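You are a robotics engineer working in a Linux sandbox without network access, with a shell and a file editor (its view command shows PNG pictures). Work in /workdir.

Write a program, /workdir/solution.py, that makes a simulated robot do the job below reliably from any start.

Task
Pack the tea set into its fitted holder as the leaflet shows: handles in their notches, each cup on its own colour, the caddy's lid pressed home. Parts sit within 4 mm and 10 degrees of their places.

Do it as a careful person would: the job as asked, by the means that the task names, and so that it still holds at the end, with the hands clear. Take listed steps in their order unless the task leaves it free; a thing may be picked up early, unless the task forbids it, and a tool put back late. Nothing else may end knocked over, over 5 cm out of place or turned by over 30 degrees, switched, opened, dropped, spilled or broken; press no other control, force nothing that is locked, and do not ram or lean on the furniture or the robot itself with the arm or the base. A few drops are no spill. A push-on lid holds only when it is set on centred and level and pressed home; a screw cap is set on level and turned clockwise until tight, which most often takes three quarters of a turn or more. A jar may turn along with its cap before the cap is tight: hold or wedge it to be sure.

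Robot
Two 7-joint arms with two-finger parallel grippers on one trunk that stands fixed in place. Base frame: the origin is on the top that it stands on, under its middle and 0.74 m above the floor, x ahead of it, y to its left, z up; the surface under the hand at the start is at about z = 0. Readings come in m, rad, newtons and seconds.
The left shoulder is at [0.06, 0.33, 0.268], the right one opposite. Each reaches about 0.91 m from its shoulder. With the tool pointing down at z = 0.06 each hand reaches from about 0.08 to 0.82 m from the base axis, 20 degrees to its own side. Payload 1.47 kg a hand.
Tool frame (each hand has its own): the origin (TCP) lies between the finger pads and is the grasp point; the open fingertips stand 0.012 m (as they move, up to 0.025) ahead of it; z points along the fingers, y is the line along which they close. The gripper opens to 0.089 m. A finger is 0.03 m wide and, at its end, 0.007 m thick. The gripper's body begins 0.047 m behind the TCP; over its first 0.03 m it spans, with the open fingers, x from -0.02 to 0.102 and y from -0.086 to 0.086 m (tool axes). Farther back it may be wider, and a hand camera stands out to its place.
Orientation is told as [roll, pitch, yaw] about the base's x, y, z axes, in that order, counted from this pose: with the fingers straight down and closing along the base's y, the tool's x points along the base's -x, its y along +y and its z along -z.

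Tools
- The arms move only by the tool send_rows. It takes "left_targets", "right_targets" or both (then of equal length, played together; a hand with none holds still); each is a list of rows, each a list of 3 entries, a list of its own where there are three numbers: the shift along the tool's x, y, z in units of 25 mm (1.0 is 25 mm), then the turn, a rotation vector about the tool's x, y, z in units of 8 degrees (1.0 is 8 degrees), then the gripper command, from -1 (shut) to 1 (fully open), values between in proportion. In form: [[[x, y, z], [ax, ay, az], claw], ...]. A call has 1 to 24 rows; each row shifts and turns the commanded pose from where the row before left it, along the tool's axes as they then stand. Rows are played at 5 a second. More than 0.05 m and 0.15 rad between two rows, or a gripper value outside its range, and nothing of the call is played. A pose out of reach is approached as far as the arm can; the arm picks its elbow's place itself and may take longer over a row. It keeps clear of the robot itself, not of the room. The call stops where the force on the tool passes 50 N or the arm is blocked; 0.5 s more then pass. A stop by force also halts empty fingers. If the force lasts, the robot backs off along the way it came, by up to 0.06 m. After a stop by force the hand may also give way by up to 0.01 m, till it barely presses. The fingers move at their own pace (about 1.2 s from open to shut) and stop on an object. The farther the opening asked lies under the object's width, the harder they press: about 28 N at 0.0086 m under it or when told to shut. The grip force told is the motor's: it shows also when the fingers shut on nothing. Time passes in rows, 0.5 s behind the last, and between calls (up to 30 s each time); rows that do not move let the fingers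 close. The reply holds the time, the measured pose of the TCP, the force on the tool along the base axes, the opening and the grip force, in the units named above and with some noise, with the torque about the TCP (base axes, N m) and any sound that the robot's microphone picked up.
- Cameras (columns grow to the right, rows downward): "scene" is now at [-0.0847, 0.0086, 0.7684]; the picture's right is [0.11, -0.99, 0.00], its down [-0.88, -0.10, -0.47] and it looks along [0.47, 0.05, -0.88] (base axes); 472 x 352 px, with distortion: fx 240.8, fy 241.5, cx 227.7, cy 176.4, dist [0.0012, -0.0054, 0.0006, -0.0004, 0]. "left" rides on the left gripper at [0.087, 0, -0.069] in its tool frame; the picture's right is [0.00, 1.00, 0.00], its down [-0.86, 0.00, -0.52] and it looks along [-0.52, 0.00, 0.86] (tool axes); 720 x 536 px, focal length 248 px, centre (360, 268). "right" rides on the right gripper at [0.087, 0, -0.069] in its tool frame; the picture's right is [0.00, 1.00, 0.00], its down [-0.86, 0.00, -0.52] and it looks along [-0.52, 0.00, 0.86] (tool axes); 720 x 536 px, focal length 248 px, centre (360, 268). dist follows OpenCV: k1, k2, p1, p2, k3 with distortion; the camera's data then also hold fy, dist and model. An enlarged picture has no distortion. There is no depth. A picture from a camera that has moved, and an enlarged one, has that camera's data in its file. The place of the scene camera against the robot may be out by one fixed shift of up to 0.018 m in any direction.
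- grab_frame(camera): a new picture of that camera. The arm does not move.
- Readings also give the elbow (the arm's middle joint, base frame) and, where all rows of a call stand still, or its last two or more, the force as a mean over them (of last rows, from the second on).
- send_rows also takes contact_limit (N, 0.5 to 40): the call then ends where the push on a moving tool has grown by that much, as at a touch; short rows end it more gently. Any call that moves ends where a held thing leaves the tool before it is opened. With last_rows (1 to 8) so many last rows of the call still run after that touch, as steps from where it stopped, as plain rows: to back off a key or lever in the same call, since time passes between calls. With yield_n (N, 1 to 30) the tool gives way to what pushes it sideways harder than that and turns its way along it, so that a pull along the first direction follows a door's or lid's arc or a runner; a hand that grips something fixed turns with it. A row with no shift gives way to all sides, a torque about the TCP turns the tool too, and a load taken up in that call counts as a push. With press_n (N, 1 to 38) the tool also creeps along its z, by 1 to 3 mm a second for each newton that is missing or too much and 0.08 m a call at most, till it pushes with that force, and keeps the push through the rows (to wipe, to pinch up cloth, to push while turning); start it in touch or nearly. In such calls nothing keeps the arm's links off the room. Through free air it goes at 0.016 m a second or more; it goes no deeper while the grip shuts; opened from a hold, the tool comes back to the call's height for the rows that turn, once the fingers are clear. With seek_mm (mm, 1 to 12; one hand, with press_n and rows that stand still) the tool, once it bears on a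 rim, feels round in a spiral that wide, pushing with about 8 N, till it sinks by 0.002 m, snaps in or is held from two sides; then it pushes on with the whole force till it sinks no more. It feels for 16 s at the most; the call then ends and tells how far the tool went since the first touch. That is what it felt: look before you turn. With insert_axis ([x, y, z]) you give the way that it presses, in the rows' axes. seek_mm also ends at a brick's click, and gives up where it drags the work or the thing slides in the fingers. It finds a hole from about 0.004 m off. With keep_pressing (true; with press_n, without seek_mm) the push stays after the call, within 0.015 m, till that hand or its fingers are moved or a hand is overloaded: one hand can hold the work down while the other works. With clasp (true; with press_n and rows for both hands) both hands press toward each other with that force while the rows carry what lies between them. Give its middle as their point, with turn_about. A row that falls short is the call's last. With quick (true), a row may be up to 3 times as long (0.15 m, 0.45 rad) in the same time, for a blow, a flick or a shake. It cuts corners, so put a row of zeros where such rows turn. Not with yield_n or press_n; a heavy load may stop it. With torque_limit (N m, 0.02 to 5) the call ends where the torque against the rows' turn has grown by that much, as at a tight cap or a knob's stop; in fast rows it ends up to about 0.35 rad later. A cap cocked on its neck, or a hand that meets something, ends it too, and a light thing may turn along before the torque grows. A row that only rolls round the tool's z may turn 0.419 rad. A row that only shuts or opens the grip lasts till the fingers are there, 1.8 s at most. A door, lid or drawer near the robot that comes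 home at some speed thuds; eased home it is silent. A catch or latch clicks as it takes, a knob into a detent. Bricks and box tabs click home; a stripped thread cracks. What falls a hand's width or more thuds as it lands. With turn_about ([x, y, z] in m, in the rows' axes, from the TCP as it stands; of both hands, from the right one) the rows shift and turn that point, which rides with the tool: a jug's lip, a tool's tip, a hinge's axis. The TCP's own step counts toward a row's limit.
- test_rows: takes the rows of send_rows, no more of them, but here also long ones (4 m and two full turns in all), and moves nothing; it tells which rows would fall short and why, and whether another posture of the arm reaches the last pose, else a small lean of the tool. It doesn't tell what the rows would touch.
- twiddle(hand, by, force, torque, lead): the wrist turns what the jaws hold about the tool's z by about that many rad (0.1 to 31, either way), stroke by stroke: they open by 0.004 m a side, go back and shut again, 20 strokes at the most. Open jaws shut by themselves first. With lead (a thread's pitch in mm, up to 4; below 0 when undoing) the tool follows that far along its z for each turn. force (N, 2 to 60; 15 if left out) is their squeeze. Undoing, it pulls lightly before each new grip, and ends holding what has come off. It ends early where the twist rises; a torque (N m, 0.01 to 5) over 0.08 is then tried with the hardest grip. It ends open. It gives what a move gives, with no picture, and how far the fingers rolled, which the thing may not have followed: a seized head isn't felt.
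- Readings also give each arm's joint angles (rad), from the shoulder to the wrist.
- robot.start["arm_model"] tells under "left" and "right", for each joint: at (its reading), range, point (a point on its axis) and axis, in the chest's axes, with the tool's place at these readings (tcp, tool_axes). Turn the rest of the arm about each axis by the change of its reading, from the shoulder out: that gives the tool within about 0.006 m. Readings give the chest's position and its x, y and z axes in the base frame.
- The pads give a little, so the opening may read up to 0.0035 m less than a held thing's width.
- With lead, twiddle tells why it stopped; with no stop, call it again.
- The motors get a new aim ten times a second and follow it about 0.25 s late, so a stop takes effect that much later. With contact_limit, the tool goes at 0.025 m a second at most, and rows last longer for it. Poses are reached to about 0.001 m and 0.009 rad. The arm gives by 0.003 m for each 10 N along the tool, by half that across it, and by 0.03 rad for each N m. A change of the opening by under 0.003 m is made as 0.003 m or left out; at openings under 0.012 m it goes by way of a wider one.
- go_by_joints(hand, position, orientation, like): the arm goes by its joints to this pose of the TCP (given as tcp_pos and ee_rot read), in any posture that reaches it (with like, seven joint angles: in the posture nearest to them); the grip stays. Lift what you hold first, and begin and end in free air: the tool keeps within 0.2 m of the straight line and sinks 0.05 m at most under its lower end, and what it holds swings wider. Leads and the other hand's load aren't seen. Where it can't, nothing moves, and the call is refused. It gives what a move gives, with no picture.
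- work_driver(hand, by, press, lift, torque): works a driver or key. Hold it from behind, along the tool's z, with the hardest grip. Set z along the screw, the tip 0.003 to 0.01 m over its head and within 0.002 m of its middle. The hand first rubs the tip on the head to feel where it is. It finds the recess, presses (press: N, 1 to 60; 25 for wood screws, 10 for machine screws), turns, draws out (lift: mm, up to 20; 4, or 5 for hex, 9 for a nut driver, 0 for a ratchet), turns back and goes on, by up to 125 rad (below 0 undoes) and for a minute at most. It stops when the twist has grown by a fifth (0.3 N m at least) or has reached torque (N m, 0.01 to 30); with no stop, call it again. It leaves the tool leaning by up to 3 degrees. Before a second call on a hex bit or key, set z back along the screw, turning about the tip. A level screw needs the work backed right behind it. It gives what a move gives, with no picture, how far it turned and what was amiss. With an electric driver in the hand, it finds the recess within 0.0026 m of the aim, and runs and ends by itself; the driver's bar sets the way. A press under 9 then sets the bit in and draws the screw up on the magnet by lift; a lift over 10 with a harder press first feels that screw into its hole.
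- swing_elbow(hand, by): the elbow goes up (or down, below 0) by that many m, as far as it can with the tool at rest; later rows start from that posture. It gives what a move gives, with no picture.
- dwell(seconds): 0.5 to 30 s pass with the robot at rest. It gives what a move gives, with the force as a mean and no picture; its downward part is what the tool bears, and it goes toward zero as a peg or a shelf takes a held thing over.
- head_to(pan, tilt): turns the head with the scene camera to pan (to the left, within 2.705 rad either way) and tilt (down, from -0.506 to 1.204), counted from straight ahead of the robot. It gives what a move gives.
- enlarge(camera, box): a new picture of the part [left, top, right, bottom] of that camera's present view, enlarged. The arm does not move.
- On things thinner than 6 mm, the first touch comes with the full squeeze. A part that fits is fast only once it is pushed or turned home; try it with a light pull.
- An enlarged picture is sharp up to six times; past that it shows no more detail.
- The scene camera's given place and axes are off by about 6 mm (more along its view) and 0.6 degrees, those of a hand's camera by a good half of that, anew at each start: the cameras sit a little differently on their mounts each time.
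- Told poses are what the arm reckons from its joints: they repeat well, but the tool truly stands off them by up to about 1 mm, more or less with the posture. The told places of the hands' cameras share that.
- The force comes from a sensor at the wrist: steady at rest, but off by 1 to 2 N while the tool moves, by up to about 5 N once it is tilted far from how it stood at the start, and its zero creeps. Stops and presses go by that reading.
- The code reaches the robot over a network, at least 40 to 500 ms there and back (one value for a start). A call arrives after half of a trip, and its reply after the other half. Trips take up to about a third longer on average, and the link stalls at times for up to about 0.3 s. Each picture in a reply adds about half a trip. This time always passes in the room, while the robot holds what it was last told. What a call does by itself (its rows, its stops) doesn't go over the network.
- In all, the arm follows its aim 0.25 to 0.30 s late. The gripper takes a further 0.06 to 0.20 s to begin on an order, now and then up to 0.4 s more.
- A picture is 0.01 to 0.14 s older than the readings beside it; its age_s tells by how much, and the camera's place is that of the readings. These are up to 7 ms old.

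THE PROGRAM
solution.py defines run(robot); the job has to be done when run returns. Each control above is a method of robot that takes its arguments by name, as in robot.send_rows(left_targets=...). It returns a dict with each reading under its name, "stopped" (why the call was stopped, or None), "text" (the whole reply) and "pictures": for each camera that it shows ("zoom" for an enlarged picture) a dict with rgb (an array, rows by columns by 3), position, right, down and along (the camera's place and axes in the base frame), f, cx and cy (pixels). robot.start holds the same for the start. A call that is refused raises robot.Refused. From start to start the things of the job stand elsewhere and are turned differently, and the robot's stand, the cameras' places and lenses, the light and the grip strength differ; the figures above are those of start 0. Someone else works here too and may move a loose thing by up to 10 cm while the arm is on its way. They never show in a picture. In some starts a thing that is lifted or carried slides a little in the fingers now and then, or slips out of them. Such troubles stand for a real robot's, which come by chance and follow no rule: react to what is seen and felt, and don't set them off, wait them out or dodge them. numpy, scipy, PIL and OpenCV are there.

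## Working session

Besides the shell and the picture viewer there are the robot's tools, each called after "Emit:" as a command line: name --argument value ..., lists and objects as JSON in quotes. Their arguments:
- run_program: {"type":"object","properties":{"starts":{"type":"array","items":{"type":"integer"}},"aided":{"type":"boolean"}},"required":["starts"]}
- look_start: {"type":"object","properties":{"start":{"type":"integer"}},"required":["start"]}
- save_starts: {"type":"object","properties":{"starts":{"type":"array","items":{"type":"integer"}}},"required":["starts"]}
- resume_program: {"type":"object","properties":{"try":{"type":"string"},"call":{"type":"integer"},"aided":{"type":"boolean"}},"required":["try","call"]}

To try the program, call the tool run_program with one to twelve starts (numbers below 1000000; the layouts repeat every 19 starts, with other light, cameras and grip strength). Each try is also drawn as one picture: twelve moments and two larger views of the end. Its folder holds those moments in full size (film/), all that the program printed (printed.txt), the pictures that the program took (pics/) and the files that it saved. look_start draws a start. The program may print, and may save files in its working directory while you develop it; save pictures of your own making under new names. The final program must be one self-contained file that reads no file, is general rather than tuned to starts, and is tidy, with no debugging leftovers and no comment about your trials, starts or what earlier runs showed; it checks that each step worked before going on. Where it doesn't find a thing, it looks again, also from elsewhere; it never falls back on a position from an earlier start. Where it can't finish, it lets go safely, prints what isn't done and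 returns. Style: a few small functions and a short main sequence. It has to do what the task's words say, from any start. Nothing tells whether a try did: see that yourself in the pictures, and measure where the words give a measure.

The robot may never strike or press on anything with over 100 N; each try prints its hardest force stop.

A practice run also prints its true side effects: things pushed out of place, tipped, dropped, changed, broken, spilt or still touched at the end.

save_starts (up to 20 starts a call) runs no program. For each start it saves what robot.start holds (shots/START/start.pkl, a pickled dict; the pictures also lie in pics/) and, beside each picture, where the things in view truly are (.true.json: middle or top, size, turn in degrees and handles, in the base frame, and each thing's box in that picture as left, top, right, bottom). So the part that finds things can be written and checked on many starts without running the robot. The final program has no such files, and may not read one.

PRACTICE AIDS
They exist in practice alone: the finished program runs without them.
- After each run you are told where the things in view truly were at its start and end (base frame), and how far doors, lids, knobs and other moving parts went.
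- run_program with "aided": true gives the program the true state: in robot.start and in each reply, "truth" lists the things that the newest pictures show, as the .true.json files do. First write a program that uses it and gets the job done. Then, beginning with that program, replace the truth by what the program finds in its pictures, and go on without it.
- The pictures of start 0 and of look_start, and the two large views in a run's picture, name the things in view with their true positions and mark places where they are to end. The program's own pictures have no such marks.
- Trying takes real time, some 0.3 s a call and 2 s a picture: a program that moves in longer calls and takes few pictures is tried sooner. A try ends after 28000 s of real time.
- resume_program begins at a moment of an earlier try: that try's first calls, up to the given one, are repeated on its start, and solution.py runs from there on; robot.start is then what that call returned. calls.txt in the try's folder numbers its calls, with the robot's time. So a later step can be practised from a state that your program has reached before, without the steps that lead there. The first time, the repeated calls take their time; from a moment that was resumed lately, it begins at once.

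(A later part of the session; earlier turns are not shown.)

```bash
cd /workdir && sed -n 801,1178p solution.py
```

```text
    def cloud(self, but=None):
        """Points on all the things whose places are known."""
        things = [(HOLDER, self.holder), (LEAFLET, self.leaflet)]
        things += [(part.shape, self.where(part)) for part in self.parts if part is not but]
        points = [apply(pose, shape.surface) for shape, pose in things if pose is not None]
        return np.vstack([np.zeros((0, 3)), *points])

    def on_holder(self, spots, margin=0):
        return (np.abs(apply(inv(self.holder), spots))[:, :2] < np.add((0.095, 0.14), margin)).all(1)

    def in_the_open(self, spots):
        """The spots that are neither under the robot's trunk nor behind the leaflet, whose drawings look like parts."""
        spots = spots[norm(spots[:, :2], axis=1) > 0.13]
        if self.leaflet is None:
            return spots
        x, y, _ = apply(inv(self.leaflet), spots).T
        return spots[(x < 0) | (abs(y) > 0.23)]

    def rest(self):
        hand = self.hand
        hand.withdraw(0.2)
        hand.opening = WIDE
        with suppress(Setback):
            hand.travel(hand.home, self.cloud())
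        hand.unwind()

    def use(self, hand):
        """Make it the working hand. The other goes home first, and so does an arm whose joints are wound up."""
        if hand is not self.hand or hand.wound:
            self.rest()
        self.hand = hand
        return hand

    # Finding things

    def view_from(self, pose, box=FAR_BOX):
        self.hand.travel(pose, self.cloud())
        return self.hand.look(box)

    def views_over_holder(self, height, box):
        return [self.view_from(self.holder @ frame((0, 0, height), yaw=yaw * self.hand.sign * DEG) @ DOWN, box)
                for yaw in (90, -90)]

    def calibrate(self, views):
        """Find the holder in two views that face each other, and calibrate the hand's camera on it."""
        hand = self.hand
        (first, score), (second, _) = (find_rigid(HOLDER, [view], HOLDER_SPOTS, spins(80), FREE) for view in views)
        if score < SEEN or apart(first, second) > 0.04:
            raise Setback('the holder was not found')
        holder = frame((*(first + second)[:2, 3] / 2, HOLDER_TOP), yaw=np.arctan2(first[1, 0], first[0, 0]))
        hand.mount = inv(views[0].told) @ holder @ inv(first) @ views[0].camera
        self.holder = calibrate(hand, holder, views)
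        self.holder = calibrate(hand, self.holder, views + self.views_over_holder(0.11, NEAR_BOX))
        board = apply(self.holder, along(rectangle(-110, 110, -180, 180, -28), 5 * MM)[0])
        hand.board_tint = np.median(gather(views, lambda view: view.tint, board), axis=0)

    def find_holder(self, views, blinds=()):
        """Measure where the holder is now: it is loose."""
        packed = [apply(self.where(part), solid) for part in self.parts if part.packed for solid in part.shape.solids]
        masked = [view.without([*packed, *blinds]) for view in views]
        found = fit(HOLDER, self.holder, masked, UPRIGHT)
        if found[1] < SEEN + 0.1:
            found = max(found, find_rigid(HOLDER, views, HOLDER_SPOTS, spins(80), LEVEL), key=by_score)
        if found[1] < SEEN:
            raise Setback('the holder was not found')
        self.holder = found[0]

    def share_wells(self, views):
        """Give each cup the well of its colour."""
        cups = [part for part in self.parts if part.shape is CUP]
        floors = [apply(self.holder, ring(4, -cups[0].sunk, *well)) for well in CUP_WELLS]
        likeness = [[gather(views, lambda view: view.likeness(cup.tints), floor).mean() for floor in floors]
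                    for cup in cups]
        for cup, well in zip(cups, linear_sum_assignment(likeness, maximize=True)[1]):
            cup.well = CUP_WELLS[well]

    def assign(self, parts, found):
        """Share the sightings' places among the parts so that the scores add up to the most. Gives the parts seen."""
        places, best = [], {}
        for part, pose, score in sorted((sighting for sighting in found if sighting[2] > SEEN), key=lambda s: -s[2]):
            middle = apply(pose, part.shape.middle)[:2]
            place = next((k for k, other in enumerate(places) if norm(middle - other) < 0.03), len(places))
            places += [middle] * (place == len(places))
            best.setdefault((parts.index(part), place), (score, pose))
        scores = [[best.get((row, place), [0])[0] for place in range(len(places))] for row in range(len(parts))]
        pairs = [pair for pair in zip(*linear_sum_assignment(scores, maximize=True)) if pair in best]
        for row, place in pairs:
            parts[row].pose = best[row, place][1]
        return [parts[row] for row, _ in pairs]

    def survey(self):
        """Look over the table with both hands for the holder, the leaflet and the parts that are not packed."""
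        loose, found, middle_views = [part for part in self.parts if not part.packed], [], []
        height = next(self.survey_heights)
        for hand in self.hands[::-1]:
            self.use(hand).opening = WIDE
            views = [self.view_from(frame((x, y * hand.sign, height), yaw=yaw * hand.sign * DEG) @ DOWN)
                     for x, y, yaw in SURVEY]
            if hand.board_tint is None:
                self.calibrate(views[-2:])
            else:
                self.find_holder(views[-2:])
            spots = grid(0.04, 0.6, -0.03, 0.64, 3 * MM, 2.5 * MM) * (1, hand.sign, 1)
            spots = self.in_the_open(spots[~self.on_holder(spots, 0.01)])
            found += [(part, pose, score) for part in loose for pose, score in sightings(part, views, spots)
                      if abs(part.shape.lowest(pose) - BOARD_TOP / 2) < 6 * MM]
            middle_views += views[2:]
        self.assign(loose, found)
        if self.leaflet is None:
            self.share_wells(middle_views[-2:])
        turns = [frame(yaw=yaw * DEG) for yaw in range(-30, 31, 3)]
        self.leaflet, _ = find_rigid(LEAFLET, middle_views, LEAFLET_SPOTS, turns, LEVEL)

    def plausible(self, part, pose, views):
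        """Whether the pose is over the table, in two views, clear of other parts, and not just the holder's edges."""
        middle = apply(pose, part.shape.middle)
        taken = [apply(self.where(other), other.shape.middle) for other in self.parts
                 if other is not part and other.pose is not None]
        edges = [apply(self.holder, rim[[k - 1, k]]) for rim in HOLDER.rims[:2] for k in range(4)]
        hits, seen = evidence(part.shape, pose, [view.without(edges) for view in views])
        return (part.shape.lowest(pose) > -4 * MM and hits > SEEN * seen
                and sum(view.sees(middle[None])[0] for view in views) > 1
                and all(norm(place - middle) > 0.025 for place in taken))

    def look_round(self, part):
        """Look for a part from three sides of the place where it was last, however it may lie. Tells if it was seen."""
        near = part.pose
        hand = self.use(min(self.hands, key=lambda hand: norm(near[:2, 3] - hand.base)))
        hand.opening = WIDE
        radius, bearing = hand.polar(near)[:2]
        views = [self.view_from(hand.unpolar(np.clip(radius, 0.24, 0.49), bearing, 0.22, 0, 0, twist * DEG))
                 for twist in (-80, 0, 80)]
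        x, y = near[:2, 3]
        spots = grid(x - 0.15, x + 0.15, y - 0.15, y + 0.15, 3 * MM, 2.5 * MM)
        upper, cloud = self.on_holder(spots), self.cloud(but=part)
        spots = np.vstack([spots[~upper], cloud[(cloud[:, 2] > HOLDER_TOP + 0.015) & self.on_holder(cloud)],
                           *(spots[upper] * (1, 1, 0) + (0, 0, HOLDER_TOP - sunk) for sunk in (0, 0.012))])
        found = [(pose, score) for pose, score in sightings(part, views, self.in_the_open(spots))
                 if self.plausible(part, pose, views)]
        found += [match_resting(part, near, views), match(part, [self.seat(part)], views, LEVEL)]
        return self.assign([part], [(part, *sighting) for sighting in found])

    def find(self, part):
        """Look as widely as it takes: after a failure the old views are not trusted."""
        if part.attempts > 1:
            self.rest()
        if part.pose is None or part.attempts % 3 == 0:
            self.survey()
        if part.pose is None or part.attempts > 1 and not self.look_round(part):
            raise Setback('it was not found')

    # Choosing a grip

    def costs(self, part, pose, spare, approach=()):
        """For each grip that has room with the part at the pose, and at these distances before: how awkward it is."""
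        cloud = np.vstack([self.cloud(but=part), apply(pose, part.shape.surface)])
        local = apply(inv(pose), cloud)
        cloud = cloud[(norm(local[:, :2], axis=1) > (part.hold.width / 2 + 5) * MM) & (norm(local, axis=1) < 0.3)]
        floor, costs = np.clip(part.shape.lowest(pose), TABLE_TOP, BOARD_TOP), {}
        room_at = partial(clearance, gripper(part.hold.width * MM + spare), cloud=cloud, floor=floor)
        for key, grip in grips(part).items():
            tool = pose @ grip
            strain = self.hand.strain(tool)
            if strain < np.inf and all(room_at(backed(tool, by)).min() > ROOM for by in (0, *approach)):
                tightness = np.maximum(6 * MM / room_at(tool) - 0.4, 0).sum()
                costs[key] = strain + tightness + oddness(part, *key)
        return costs

    def plan(self, part, seat):
        """Choose a hand. Gives its grip and the part's turn in the seat for which there is room, or else None."""
        table = grips(part)
        for hand in sorted(self.hands, key=lambda hand: norm(part.pose[:2, 3] - hand.base)):
            self.use(hand)
            picks = self.costs(part, part.pose, part.hold.spare * MM, (0.015, 0.03))
            puts = self.costs(part, raised(seat, part.gap * MM), SLACK)
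            pairs = [(picks[a] + puts[b] + 0.6 * part.leans.count(a[0]), a, b) for a in picks for b in puts
                     if a == b or a[0] == b[0] and not part.shape.keyed]
            tried, out_of_reach = 0, set()
            for _, a, b in sorted(pairs):
                if a in out_of_reach or tried > 40:
                    continue
                tried += 1
                pick, put = part.pose @ table[a], seat @ table[b]
                if not hand.reaches(backed(pick, 0.06), pick):
                    out_of_reach.add(a)
                elif hand.reaches(raised(pick, 0.03), raised(put, 0.05), put):
                    part.leans += (a[0],)
                    return table[a], frame(yaw=(b[1] - a[1]) * DEG)
        return None

    # Handling a part

    def pick(self, part, grip):
        """Look at the part from close by, grip it and lift it."""
        hand = self.hand
        hand.opening = (part.hold.width + part.hold.spare) * MM
        pose, score = match_resting(part, part.pose, [self.view_from(backed(part.pose @ grip, 0.06), NEAR_BOX)])
        if score < SEEN or apart(pose, part.pose) > 9 * MM:
            raise Setback('it is not where it was')
        part.pose = pose
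        hand.move(backed(pose @ grip, 0.045))
        if hand.feel(pose @ grip) > 3 * MM:
            raise Setback('the fingers stopped short of it')
        hand.grip(0)
        if not hand.holds or abs(hand.width - part.hold.width * MM) > 4.5 * MM and not part.toppled:
            raise Setback('the grip missed it')
        hand.gripped = hand.held = inv(hand.pose) @ pose
        hand.move(raised(hand.pose, 15 * MM), step=8 * MM)
        self.measure(part)

    def measure(self, part):
        """See how the part sits in the hand. Gives the view."""
        hand = self.hand
        view = hand.look(NEAR_BOX)
        pose, score = match_held(part, hand.pose @ hand.gripped, view, hand.pose)
        if not hand.holds or score < SEEN / 2:
            raise Setback('it is not in the hand as it should be')
        hand.held = inv(hand.pose) @ pose
        if tilt_of(inv(hand.gripped) @ hand.held) > 20 * DEG:
            raise Setback('it has swung in the hand')
        return view

    def line_up(self, part, spin):
        """Carry the part over its seat, and look at both till they agree."""
        hand = self.hand
        for _ in range(4):
            hover = raised(self.seat(part) @ spin @ inv(hand.held), part.sunk * MM + MARGIN)
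            if apart(hand.pose, hover) > 8 * MM:
                hand.travel(hover, self.cloud(but=part), load_box(part, hand.held))
            else:
                hand.move(hover)
            view = self.measure(part)
            self.find_holder([view], [apply(hand.pose @ hand.held, solid) for solid in part.shape.solids])
            off = inv(raised(self.seat(part) @ spin, part.sunk * MM + MARGIN)) @ hand.pose @ hand.held
            if norm(off[:3, 3]) < 2 * MM and norm(turn_of(off)) < 3 * DEG:
                return

    def put(self, part, spin):
        """Lower the part into its seat by touch. If it keeps catching on the rim, try a little to each side."""
        hand = self.hand
        for aside in np.vstack([np.zeros((2, 3)), ring(1.3, 0, count=5)]):
            self.line_up(part, spin)
            seated = frame(aside) @ self.seat(part) @ spin @ inv(hand.held)
            hand.move(raised(seated, (part.sunk + 5) * MM))
            hand.feel(raised(seated, (part.gap or -4) * MM))
            if hand.pose[2, 3] < seated[2, 3] + (part.sunk / 2 if part.gap else 3) * MM or not hand.holds:
                return
            hand.move(raised(seated, part.sunk * MM + MARGIN), step=8 * MM)
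        raise Setback('it does not go into its seat')

    def stand_up(self, part):
        """Hold the part over the freest spot of the table, as upright as there is room for."""
        hand, cloud = self.hand, self.cloud(but=part)
        spots = grid(0.28, 0.45, 0.1, 0.45, BOARD_TOP, 0.02) * (1, hand.sign, 1)
        spot = max(spots, key=lambda spot: norm(cloud[::10, :2] - spot[:2], axis=1).min())
        bearing, choices = hand.polar(frame(spot))[1], []
        for lean in np.arange(-60, 61, 5) * DEG:
            for twist in np.arange(-150, 151, 30) * DEG:
                tool = hand.unpolar(0, bearing, 0, 0, lean, twist)
                pose = tool @ hand.held
                tool = frame(spot - (*pose[:2, 3], part.shape.lowest(pose))) @ tool
                if clearance(gripper(hand.width + SLACK), tool, cloud).min() > ROOM:
                    choices.append((raised(tool, MARGIN), tilt_of(pose) + abs(twist) / 30))
        for tool, _ in sorted(choices, key=by_score):
            if hand.reaches(raised(hand.pose, 0.03), raised(tool, 0.03), raised(tool, -MARGIN)):
                return hand.travel(tool, cloud, load_box(part, hand.held))

    def set_down(self, part):
        """Stand the part on the table, if it is still in the hand."""
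        hand = self.hand
        hand.grip(0)
        if hand.holds:
            with suppress(Setback):
                self.stand_up(part)
            hand.feel(raised(hand.pose, -4 * MM - part.shape.lowest(hand.pose @ hand.held)))

    def let_go(self, part):
        hand = self.hand
        if hand.held is not None:
            part.pose, hand.held = hand.pose @ hand.held, None
        if hand.holds:
            hand.grip(max(hand.width, part.hold.width * MM) + SLACK)
        hand.rise(0.05)

    def make_room(self, part):
        """Set the part's nearest loose neighbour aside."""
        loose = [other for other in self.parts if other is not part and not other.packed and other.pose is not None]
        nearest = min(loose, key=lambda other: apart(other.pose, part.pose), default=None)
        if nearest and apart(nearest.pose, part.pose) < 0.1:
            self.carry(nearest, aside=True)

    def carry(self, part, aside=False):
        """Take the part to its seat or, if no one grip serves at both ends, to a better place on the table."""
        direct = not (aside or part.toppled) and self.plan(part, self.seat(part))
        plan = direct or self.plan(part, part.pose)
        if not plan:
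            if not aside:
                self.make_room(part)
            raise Setback('no grip has room')
        grip, spin = plan
        try:
            self.pick(part, grip)
            if not direct:
                raise Setback(f'the {part.name} had to be set down elsewhere first')
            self.put(part, spin)
        except Exception:
            if self.hand.held is not None:
                self.set_down(part)
            raise
        finally:
            self.let_go(part)

    def seen_in_seat(self, part, views):
        """The part's pose if the views show it in its seat, or else None."""
        seat = self.seat(part)
        pose, score = match(part, [seat], [view.without(floor=seat[2, 3] + part.sunk * MM) for view in views], LEVEL)
        return pose if score > SEEN and self.sits(part, pose) else None

    def press(self, lid):
        """Push the lid home with the shut fingertips on its middle, harder each time, till it snaps."""
        hand = self.hand
        top = self.seat(lid)[:3, 3] + (0, 0, lid.shape.surface[:, 2].max() + fingertip(0))
        tool = hand.unpolar(*hand.polar(frame(top))[:3], 0, 0, hand.polar(hand.pose)[5])
        hand.grip(0)
        for force in (22, 30, 38, 38):
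            hand.move(raised(tool, 0.05), raised(tool, 0.015))
            hand.feel(raised(tool, -4 * MM))
            hand.play([hand.pose] * 12, press_n=force)
            hand.rise(0.035)
            if any('snap' in either.heard for either in self.hands):
                lid.sunk = PRESSED_HOME
                return
        raise Setback('it does not snap home')

    def pack(self, part):
        """One attempt: find the part, seat it and see that it sits."""
        part.attempts += 1
        self.find(part)
        pose = part.pose
        if part.shape is CADDY_LID or not self.sits(part, pose):
            self.carry(part)
            pose = self.seen_in_seat(part, [self.hand.look(NEAR_BOX)])
        if pose is None:
            raise Setback('it does not sit in its seat')
        if part.shape is CADDY_LID:
            self.press(part)
        part.pose, part.packed = inv(self.holder) @ (pose if part.shape is CADDY else self.seat(part)), True

    def inspect(self):
        """Look over the holder once more, for any part on top that has left its seat since it was packed."""
        self.use(self.hand).opening = WIDE
        views = self.views_over_holder(0.17, NEAR_BOX)
        self.find_holder(views)
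        for part in self.parts:
            on_top = part.packed and all(other.base is not part for other in self.parts)
            if on_top and self.seen_in_seat(part, views) is None:
                part.pose, part.packed = self.where(part), False

    def next_part(self):
        """The first part in the leaflet's order that is still to be packed, and can be."""
        return next((part for part in self.parts
                     if not part.packed and part.attempts < ATTEMPTS and (not part.base or part.base.packed)), None)


def run(robot):
    job = Job(robot)
    for hand in job.hands:
        hand.unwind()
    while part := job.next_part():
        try:
            job.pack(part)
            if not job.next_part():
                job.inspect()
        except (Setback, robot.Refused) as setback:
            print(f'{part.name}: {setback}')
    job.rest()
    left = [part.name for part in job.parts if not part.packed]
    print('Not packed: ' + ', '.join(left) if left else 'The tea set is packed.')
```

```bash
cd /workdir && for d in runs/047_* runs/048_*; do echo "== $d"; awk '{c=$4; if(c=="send_rows")printf "s"; else if(c=="enlarge")printf "E"; else if(c=="test_rows")printf "t"; else if(c=="go_by_joints")printf "J"; else printf "?"} END{print ""}' $d/calls.txt | sed -E 's/t+/\n  /g'; done; python -c "import ast;ast.parse(open('solution.py').read())" && md5sum solution.py
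```

```text
== runs/047_start1055
sJsJsEsEssEssEssEssEsEssEsssJsEsEssEsEssEssEsEssE
  sEssssEssEssssE
  sEssssEssEsEssssEssssJ
  sEssssEssEssssEsssJ
  sEssssEssEssssEssssJ
  sEssssEsEssssEsssJ
  sEssssEssssssJsEsEsE
  ssEssssEs
  sssssssJsEsEssEsEssEssEsssJsEsEssEsEssEssEsssJsEsEsE
  sEssssEsEssssEsssJ
  sEssssEsEssssEsssss
  sEssssEssEsEssssEssssJ
  sEssssEsssEssssEsssJ
  sEssssEssEsEssssEsssJ
  sEssssEsEssssEsssJ
  ssEssssEssEssssEssssJssEssEssssJ
== runs/047_start1056
sJsJsEsEssEsEssEssEsEssEsssssJsEsEssEsEssEssEsEssEsssJ
  sEssssEssEsEssssEsssJ
  sEssssEsEssssE
  sEssssEsEssssE
  sEssssEssEsEsEsEssssE
  sEssssEsEsEssssEsssJ
  sEssssJsEsEsEsssJ
  sEssssEsEssssEsssJ
  sEssssEsEssssEssssssssJ
  sEssssEsEssssEssssJ
  sEssssEssEssssEssssJ
  sEssssEssEsEssssEssssJ
  sEssssEsEssssEsssJ
  sEssssEsEssssEsssJsEssEsssJ
== runs/047_start1057
sJsJsEsEssEsEssEssEsEssEssssJsEsEssEsEssEssEsEssEsssJ
  sEssssEssEssssEsssJ
  sEssssEsEsEssssEsssJ
  sEssssEsEssssEsssJ
  sEssssEssEsEssssEsssJ
  sEssssEsEsEssssEsssJ
  sEssssEsEsEssssEsssJ
  sEssssEsEssssEssssssssJ
  sEssssEssEssssEssssJ
  ssEssssEsEssssEssssJ
  sEssssEsEssssEssssJ
  sEssssEsEssssEsssJ
  ssEssssEssEssssEssEssEssssJ
== runs/047_start1058
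sJsJsEsEssEsEssEssEsEssEsssJsEsEssEsEssEssEsEssEssssJ
  sEssssEsEssssEsssJ
  sEssssEssEsEsEsEssssEssssJ
  sEssssEsEssssEsssJ
  sEssssEssEssssEssssJ
  sEssssEssEssssEsssJ
  sEssssEsEssssEsssJ
  sEssssEsEssssEssssssssJ
  sEssssEssEsEssssEsssssJ
  sEssssEsEssssEssssJ
  sEssssEssEsEssssEssssEssssEssssJ
  sEssssEsEsEssssEssssJ
  ssEssssEsEssssEsssJsEssEsssJ
== runs/047_start1059
sJsJsEsEssEsEssEssEsEssEsssJsEsEssEsEssEssEsEssEssssJ
  sEssssEssEssssEsssJ
  sEssssEssEssssE
  sEssssEsEssssE
  sEssssEssEssssE
  sEssssEsEssssEsssJ
  sEssssEsEssssEsssJ
  sEssssEsEssssEssssssssJ
  sEssssEsssEssssEssssJ
  sEssssEssEssssEssssJ
  sEssssEssEssssEsssJ
  sEssssEsEssssEsssJ
  ssEssssEsEssssEsssJsEssEsssJ
== runs/048_start1060
sJsJsEsEssEsEssEssEsEssEsssJsEsEssEsEssEssEsEssEssssJ
  sEssssEssEsEssssEsssJ
  sEssssEssEssssEssssJ
  sEssssEsEsEssssEsssJ
  sEssssEsEssssEssssJ
  sEssssEssEsEssssEsssJ
  sEssssEsEssssEsssJ
  sEssssEsEssssEssssssssJ
  sEssssEssEsEssssEssssJ
  sEssssEsEssssEssssJ
  sEssssEssEssssEsssJ
  sEssssEsEssssEsssJ
  ssEssssEssEssssEsssJsEssEsssJ
== runs/048_start1061
sJsJsEsEssEsEssEssEsEssEssssJsEsEssEsEssEssEsEssEsssJ
  sEssssEsEssssEsssJ
  sEssssEsEsEssssEsssJ
  sEssssEssEssssEsssJ
  sEssssEssEssssEsssJ
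  sEssssEsEssssEsssJ
  sEssssEsEssssEsssJ
  sEssssJsEsEsE
  sEssssEsEssssEssssssssJ
  sEssssEsEssssEsssssJ
  sEssssEssEssssEssssJ
  sEssssEsEsEssssEssssJ
  sEssssEsEssssEsssJ
  sEssssEsEsEssssEsssJsEssEsssJ
== runs/048_start1062
sJsJsEsEssEsEssEssEsEssEssssJsEsEssEsEssEssEsEssEsssJ
  sEssssJsEsEsE
  sEssssEssEssssEsssJ
  sEssssEssEsEssssE
  sEssssEsEssssE
  sEssssEssEsEssssE
  sEssssEsEssssEsssJ
  sEssssEsEssssEsssJ
  sEssssEsEssssEssssssssJ
  sEssssEssEssssEssssJ
  sEssssEssEssssEssssJ
  sEssssEsEssssEsssJ
  sEssssEsEssssE
  sEssssEssEssssEssEssEssssJ
== runs/048_start1063
sJsJsEsEssEsEssEssEsEssEsssJsEsEssEsEssEssEsEssEssssJ
  sEssssEsEssssE
  sEssssEsEsEsEssssE
  ssEssssEsEssssE
  sEssssEssEsEssssE
  sEssssEsEssssEsssJ
  sEssssEsEsEssssEsssJ
  sEssssEsEssssEssssssssJ
  sEssssEssEsEssssEssssJ
  sEssssEsEssssEssssJ
  sEssssEsEssssEsssJ
  sEssssEsEssssEsssJ
  ssEssssEsEssssEsssJssEssEsssJ
== runs/048_start1064
sJsJsEsEssEsEssEssEsEssEssssJsEsEssEsEssEssEsEssEsssJ
  sEssssEsEssssE
  sEssssEsEssssEsssJ
  sEssssEsEssssEsssJ
  sEssssEssEssssEssssJ
  sEssssEsEssssEsssJ
  ssEssssEsEssssEsssJ
  sEssssEsEssssEsssss
  sEssssEssEsEssssEssssJ
  sEssssEssEsEssssEssssJ
  sEssssEsEssssEsssJ
  sEssssEsEssssEsssJ
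  ssEssssEsEssssEssssJssEssEsssssJ
9f91c8b9d091b50c1f5cfae5cb1bd5fa  solution.py
```

```bash
cd /workdir && cat dev/setbacks.py; cat dev/pics.py; grep -n "" runs/047_start1058/calls.txt | sed -n 258,298p | cut -d: -f2 | tr '\n' ';'
```

```text
"""The close look before each look-round, and two views of that look-round."""
import sys,glob; sys.path.insert(0,'dev')
import numpy as np,re; from PIL import Image; from mont import mont
ims=[];tags=[]
for run in sys.argv[1:]:
    d=glob.glob('runs/'+run+'*')[0]
    fs=sorted(glob.glob(d+'/pics/*_zoom.png'),key=lambda f:int(f.split('/')[-1].split('_')[0]))
    calls=[l.split()[3] for l in open(d+'/calls.txt')]; ns=[k+1 for k,c in enumerate(calls) if c=='enlarge']; F=dict(zip(ns[-len(fs):],fs))
    s=''.join(c[0] for c in calls)
    for m in re.finditer(r'gs{1,3}es{1,3}es{1,3}e(?=t|s+g)',s):
        k=ns.index(m.end()); print(run,ns[k-3:k+2],s[ns[k-3]-1:m.end()])
        for n in (ns[k-3],ns[k-1],ns[k+1]): ims.append(np.array(Image.open(F[n]).convert('RGB').resize((520,387)))); tags.append(run[-4:]+' '+str(n))
mont(ims,'view/p.png',3,tags=tags)
import sys,glob; sys.path.insert(0,'dev')
import numpy as np; from PIL import Image; from mont import mont
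d=glob.glob('runs/'+sys.argv[1]+'*')[0]
fs=sorted(glob.glob(d+'/pics/*_zoom.png'),key=lambda f:int(f.split('/')[-1].split('_')[0]))
ns=[int(l.split()[0]) for l in open(d+'/calls.txt') if 'enlarge' in l]
F=dict(zip(ns[-len(fs):],fs)); pick=[int(a) for a in sys.argv[2:]]
mont([np.array(Image.open(F[n]).convert('RGB').resize((600,447))) for n in pick],'view/p.png',3,tags=[str(n) for n in pick])
258 559.8 s send_rows;259 560.0 s enlarge;260 561.4 s send_rows;261 564.5 s send_rows;262 566.2 s send_rows;263 567.6 s send_rows;264 567.7 s enlarge;265 574.4 s send_rows;266 576.5 s send_rows;267 576.7 s enlarge;268 578.3 s send_rows;269 578.4 s enlarge;270 580.0 s send_rows;271 581.6 s send_rows;272 583.3 s send_rows;273 584.4 s send_rows;274 584.7 s enlarge;275 586.4 s send_rows;276 588.0 s send_rows;277 589.7 s send_rows;278 590.8 s send_rows;279 590.9 s enlarge;280 592.6 s send_rows;281 594.6 s send_rows;282 596.0 s send_rows;283 597.7 s send_rows;284 597.8 s enlarge;285 599.9 s send_rows;286 606.3 s send_rows;287 607.4 s send_rows;288 608.3 s send_rows;289 609.5 s go_by_joints;290 612.9 s test_rows;291 613.1 s test_rows;292 617.6 s send_rows;293 617.8 s enlarge;294 619.1 s send_rows;295 622.3 s send_rows;296 624.0 s send_rows;297 625.3 s send_rows;298 625.4 s enlarge;
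```

```bash
cd /workdir && python dev/pics.py 047_start1058 264 267 269 274 279 284 && cp view/p.png view/p1.png && python dev/setbacks.py 047_start1055 047_start1056 048_start1061 048_start1062
```

```text
047_start1055 [162, 171, 173, 175, 180] essssssgsesese
047_start1055 [229, 235, 237, 239, 243] esssgsesese
047_start1056 [158, 165, 167, 169, 177] essssgsesese
048_start1061 [181, 188, 190, 192, 196] essssgsesese
048_start1062 [57, 64, 66, 68, 72] essssgsesese
```

View /workdir/view/p1.png

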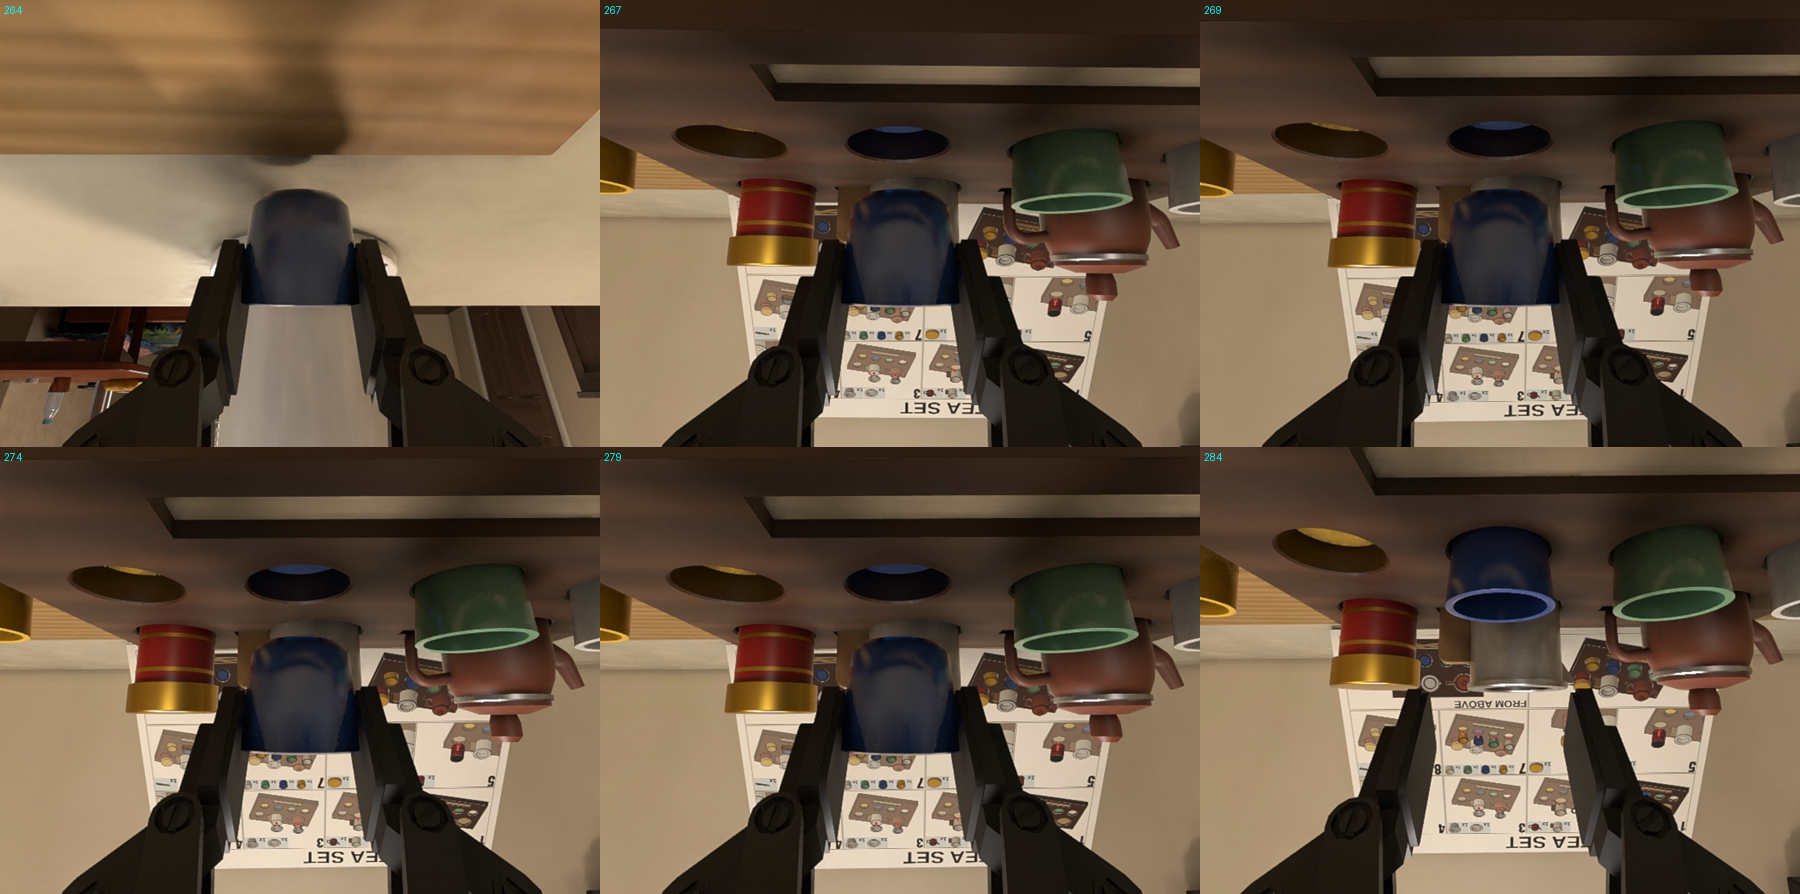

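View /workdir/view/p.png

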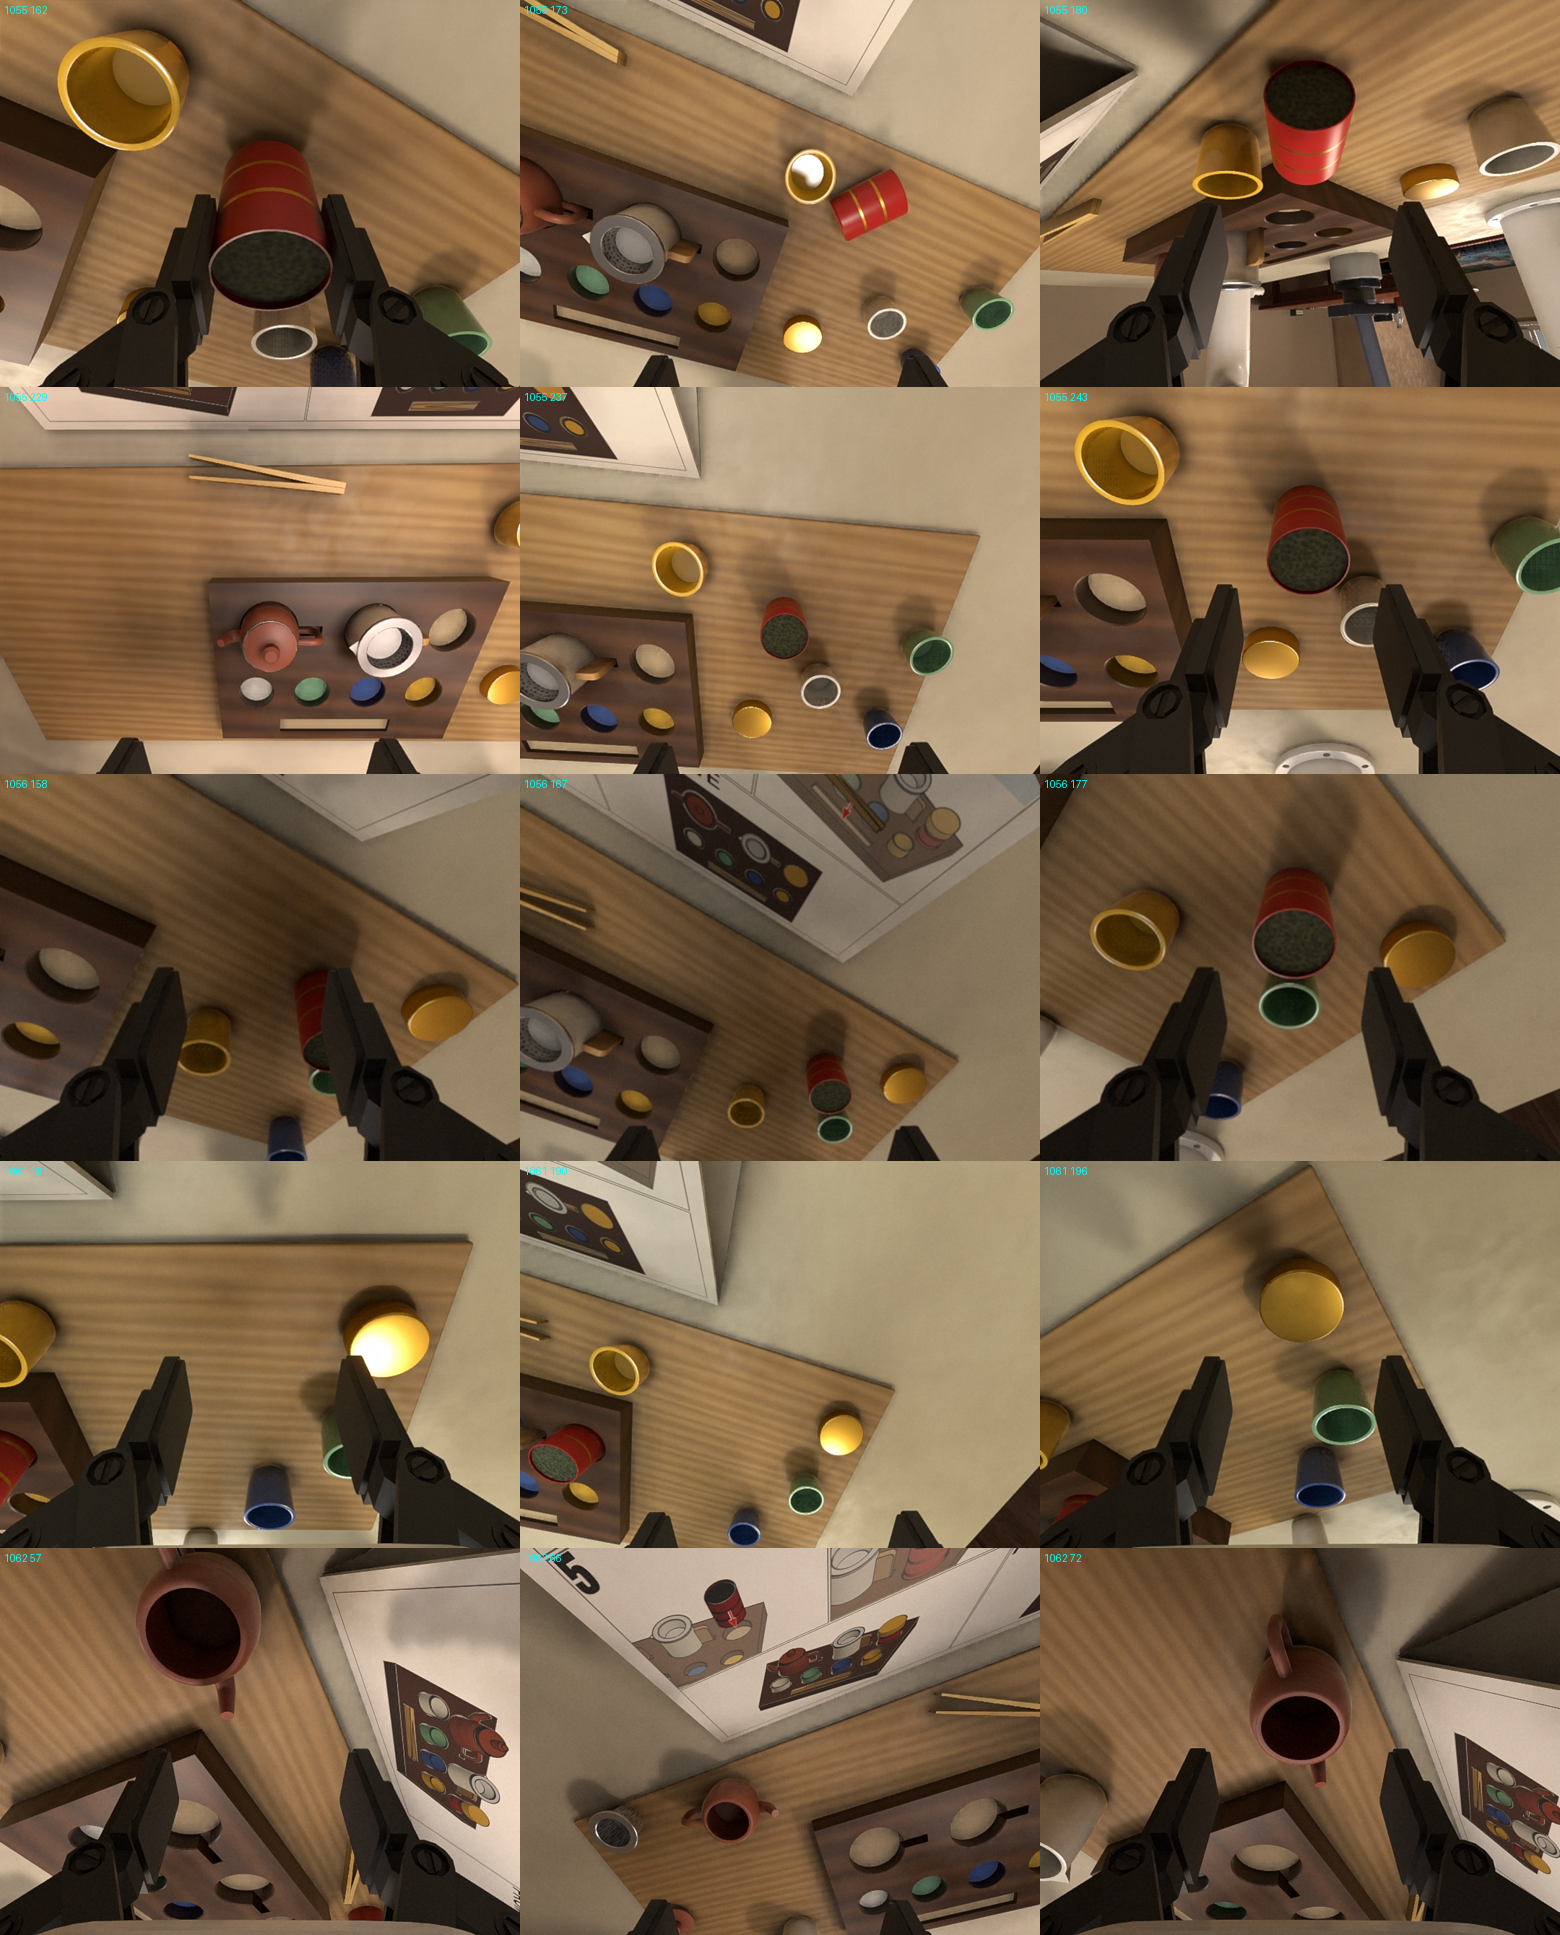

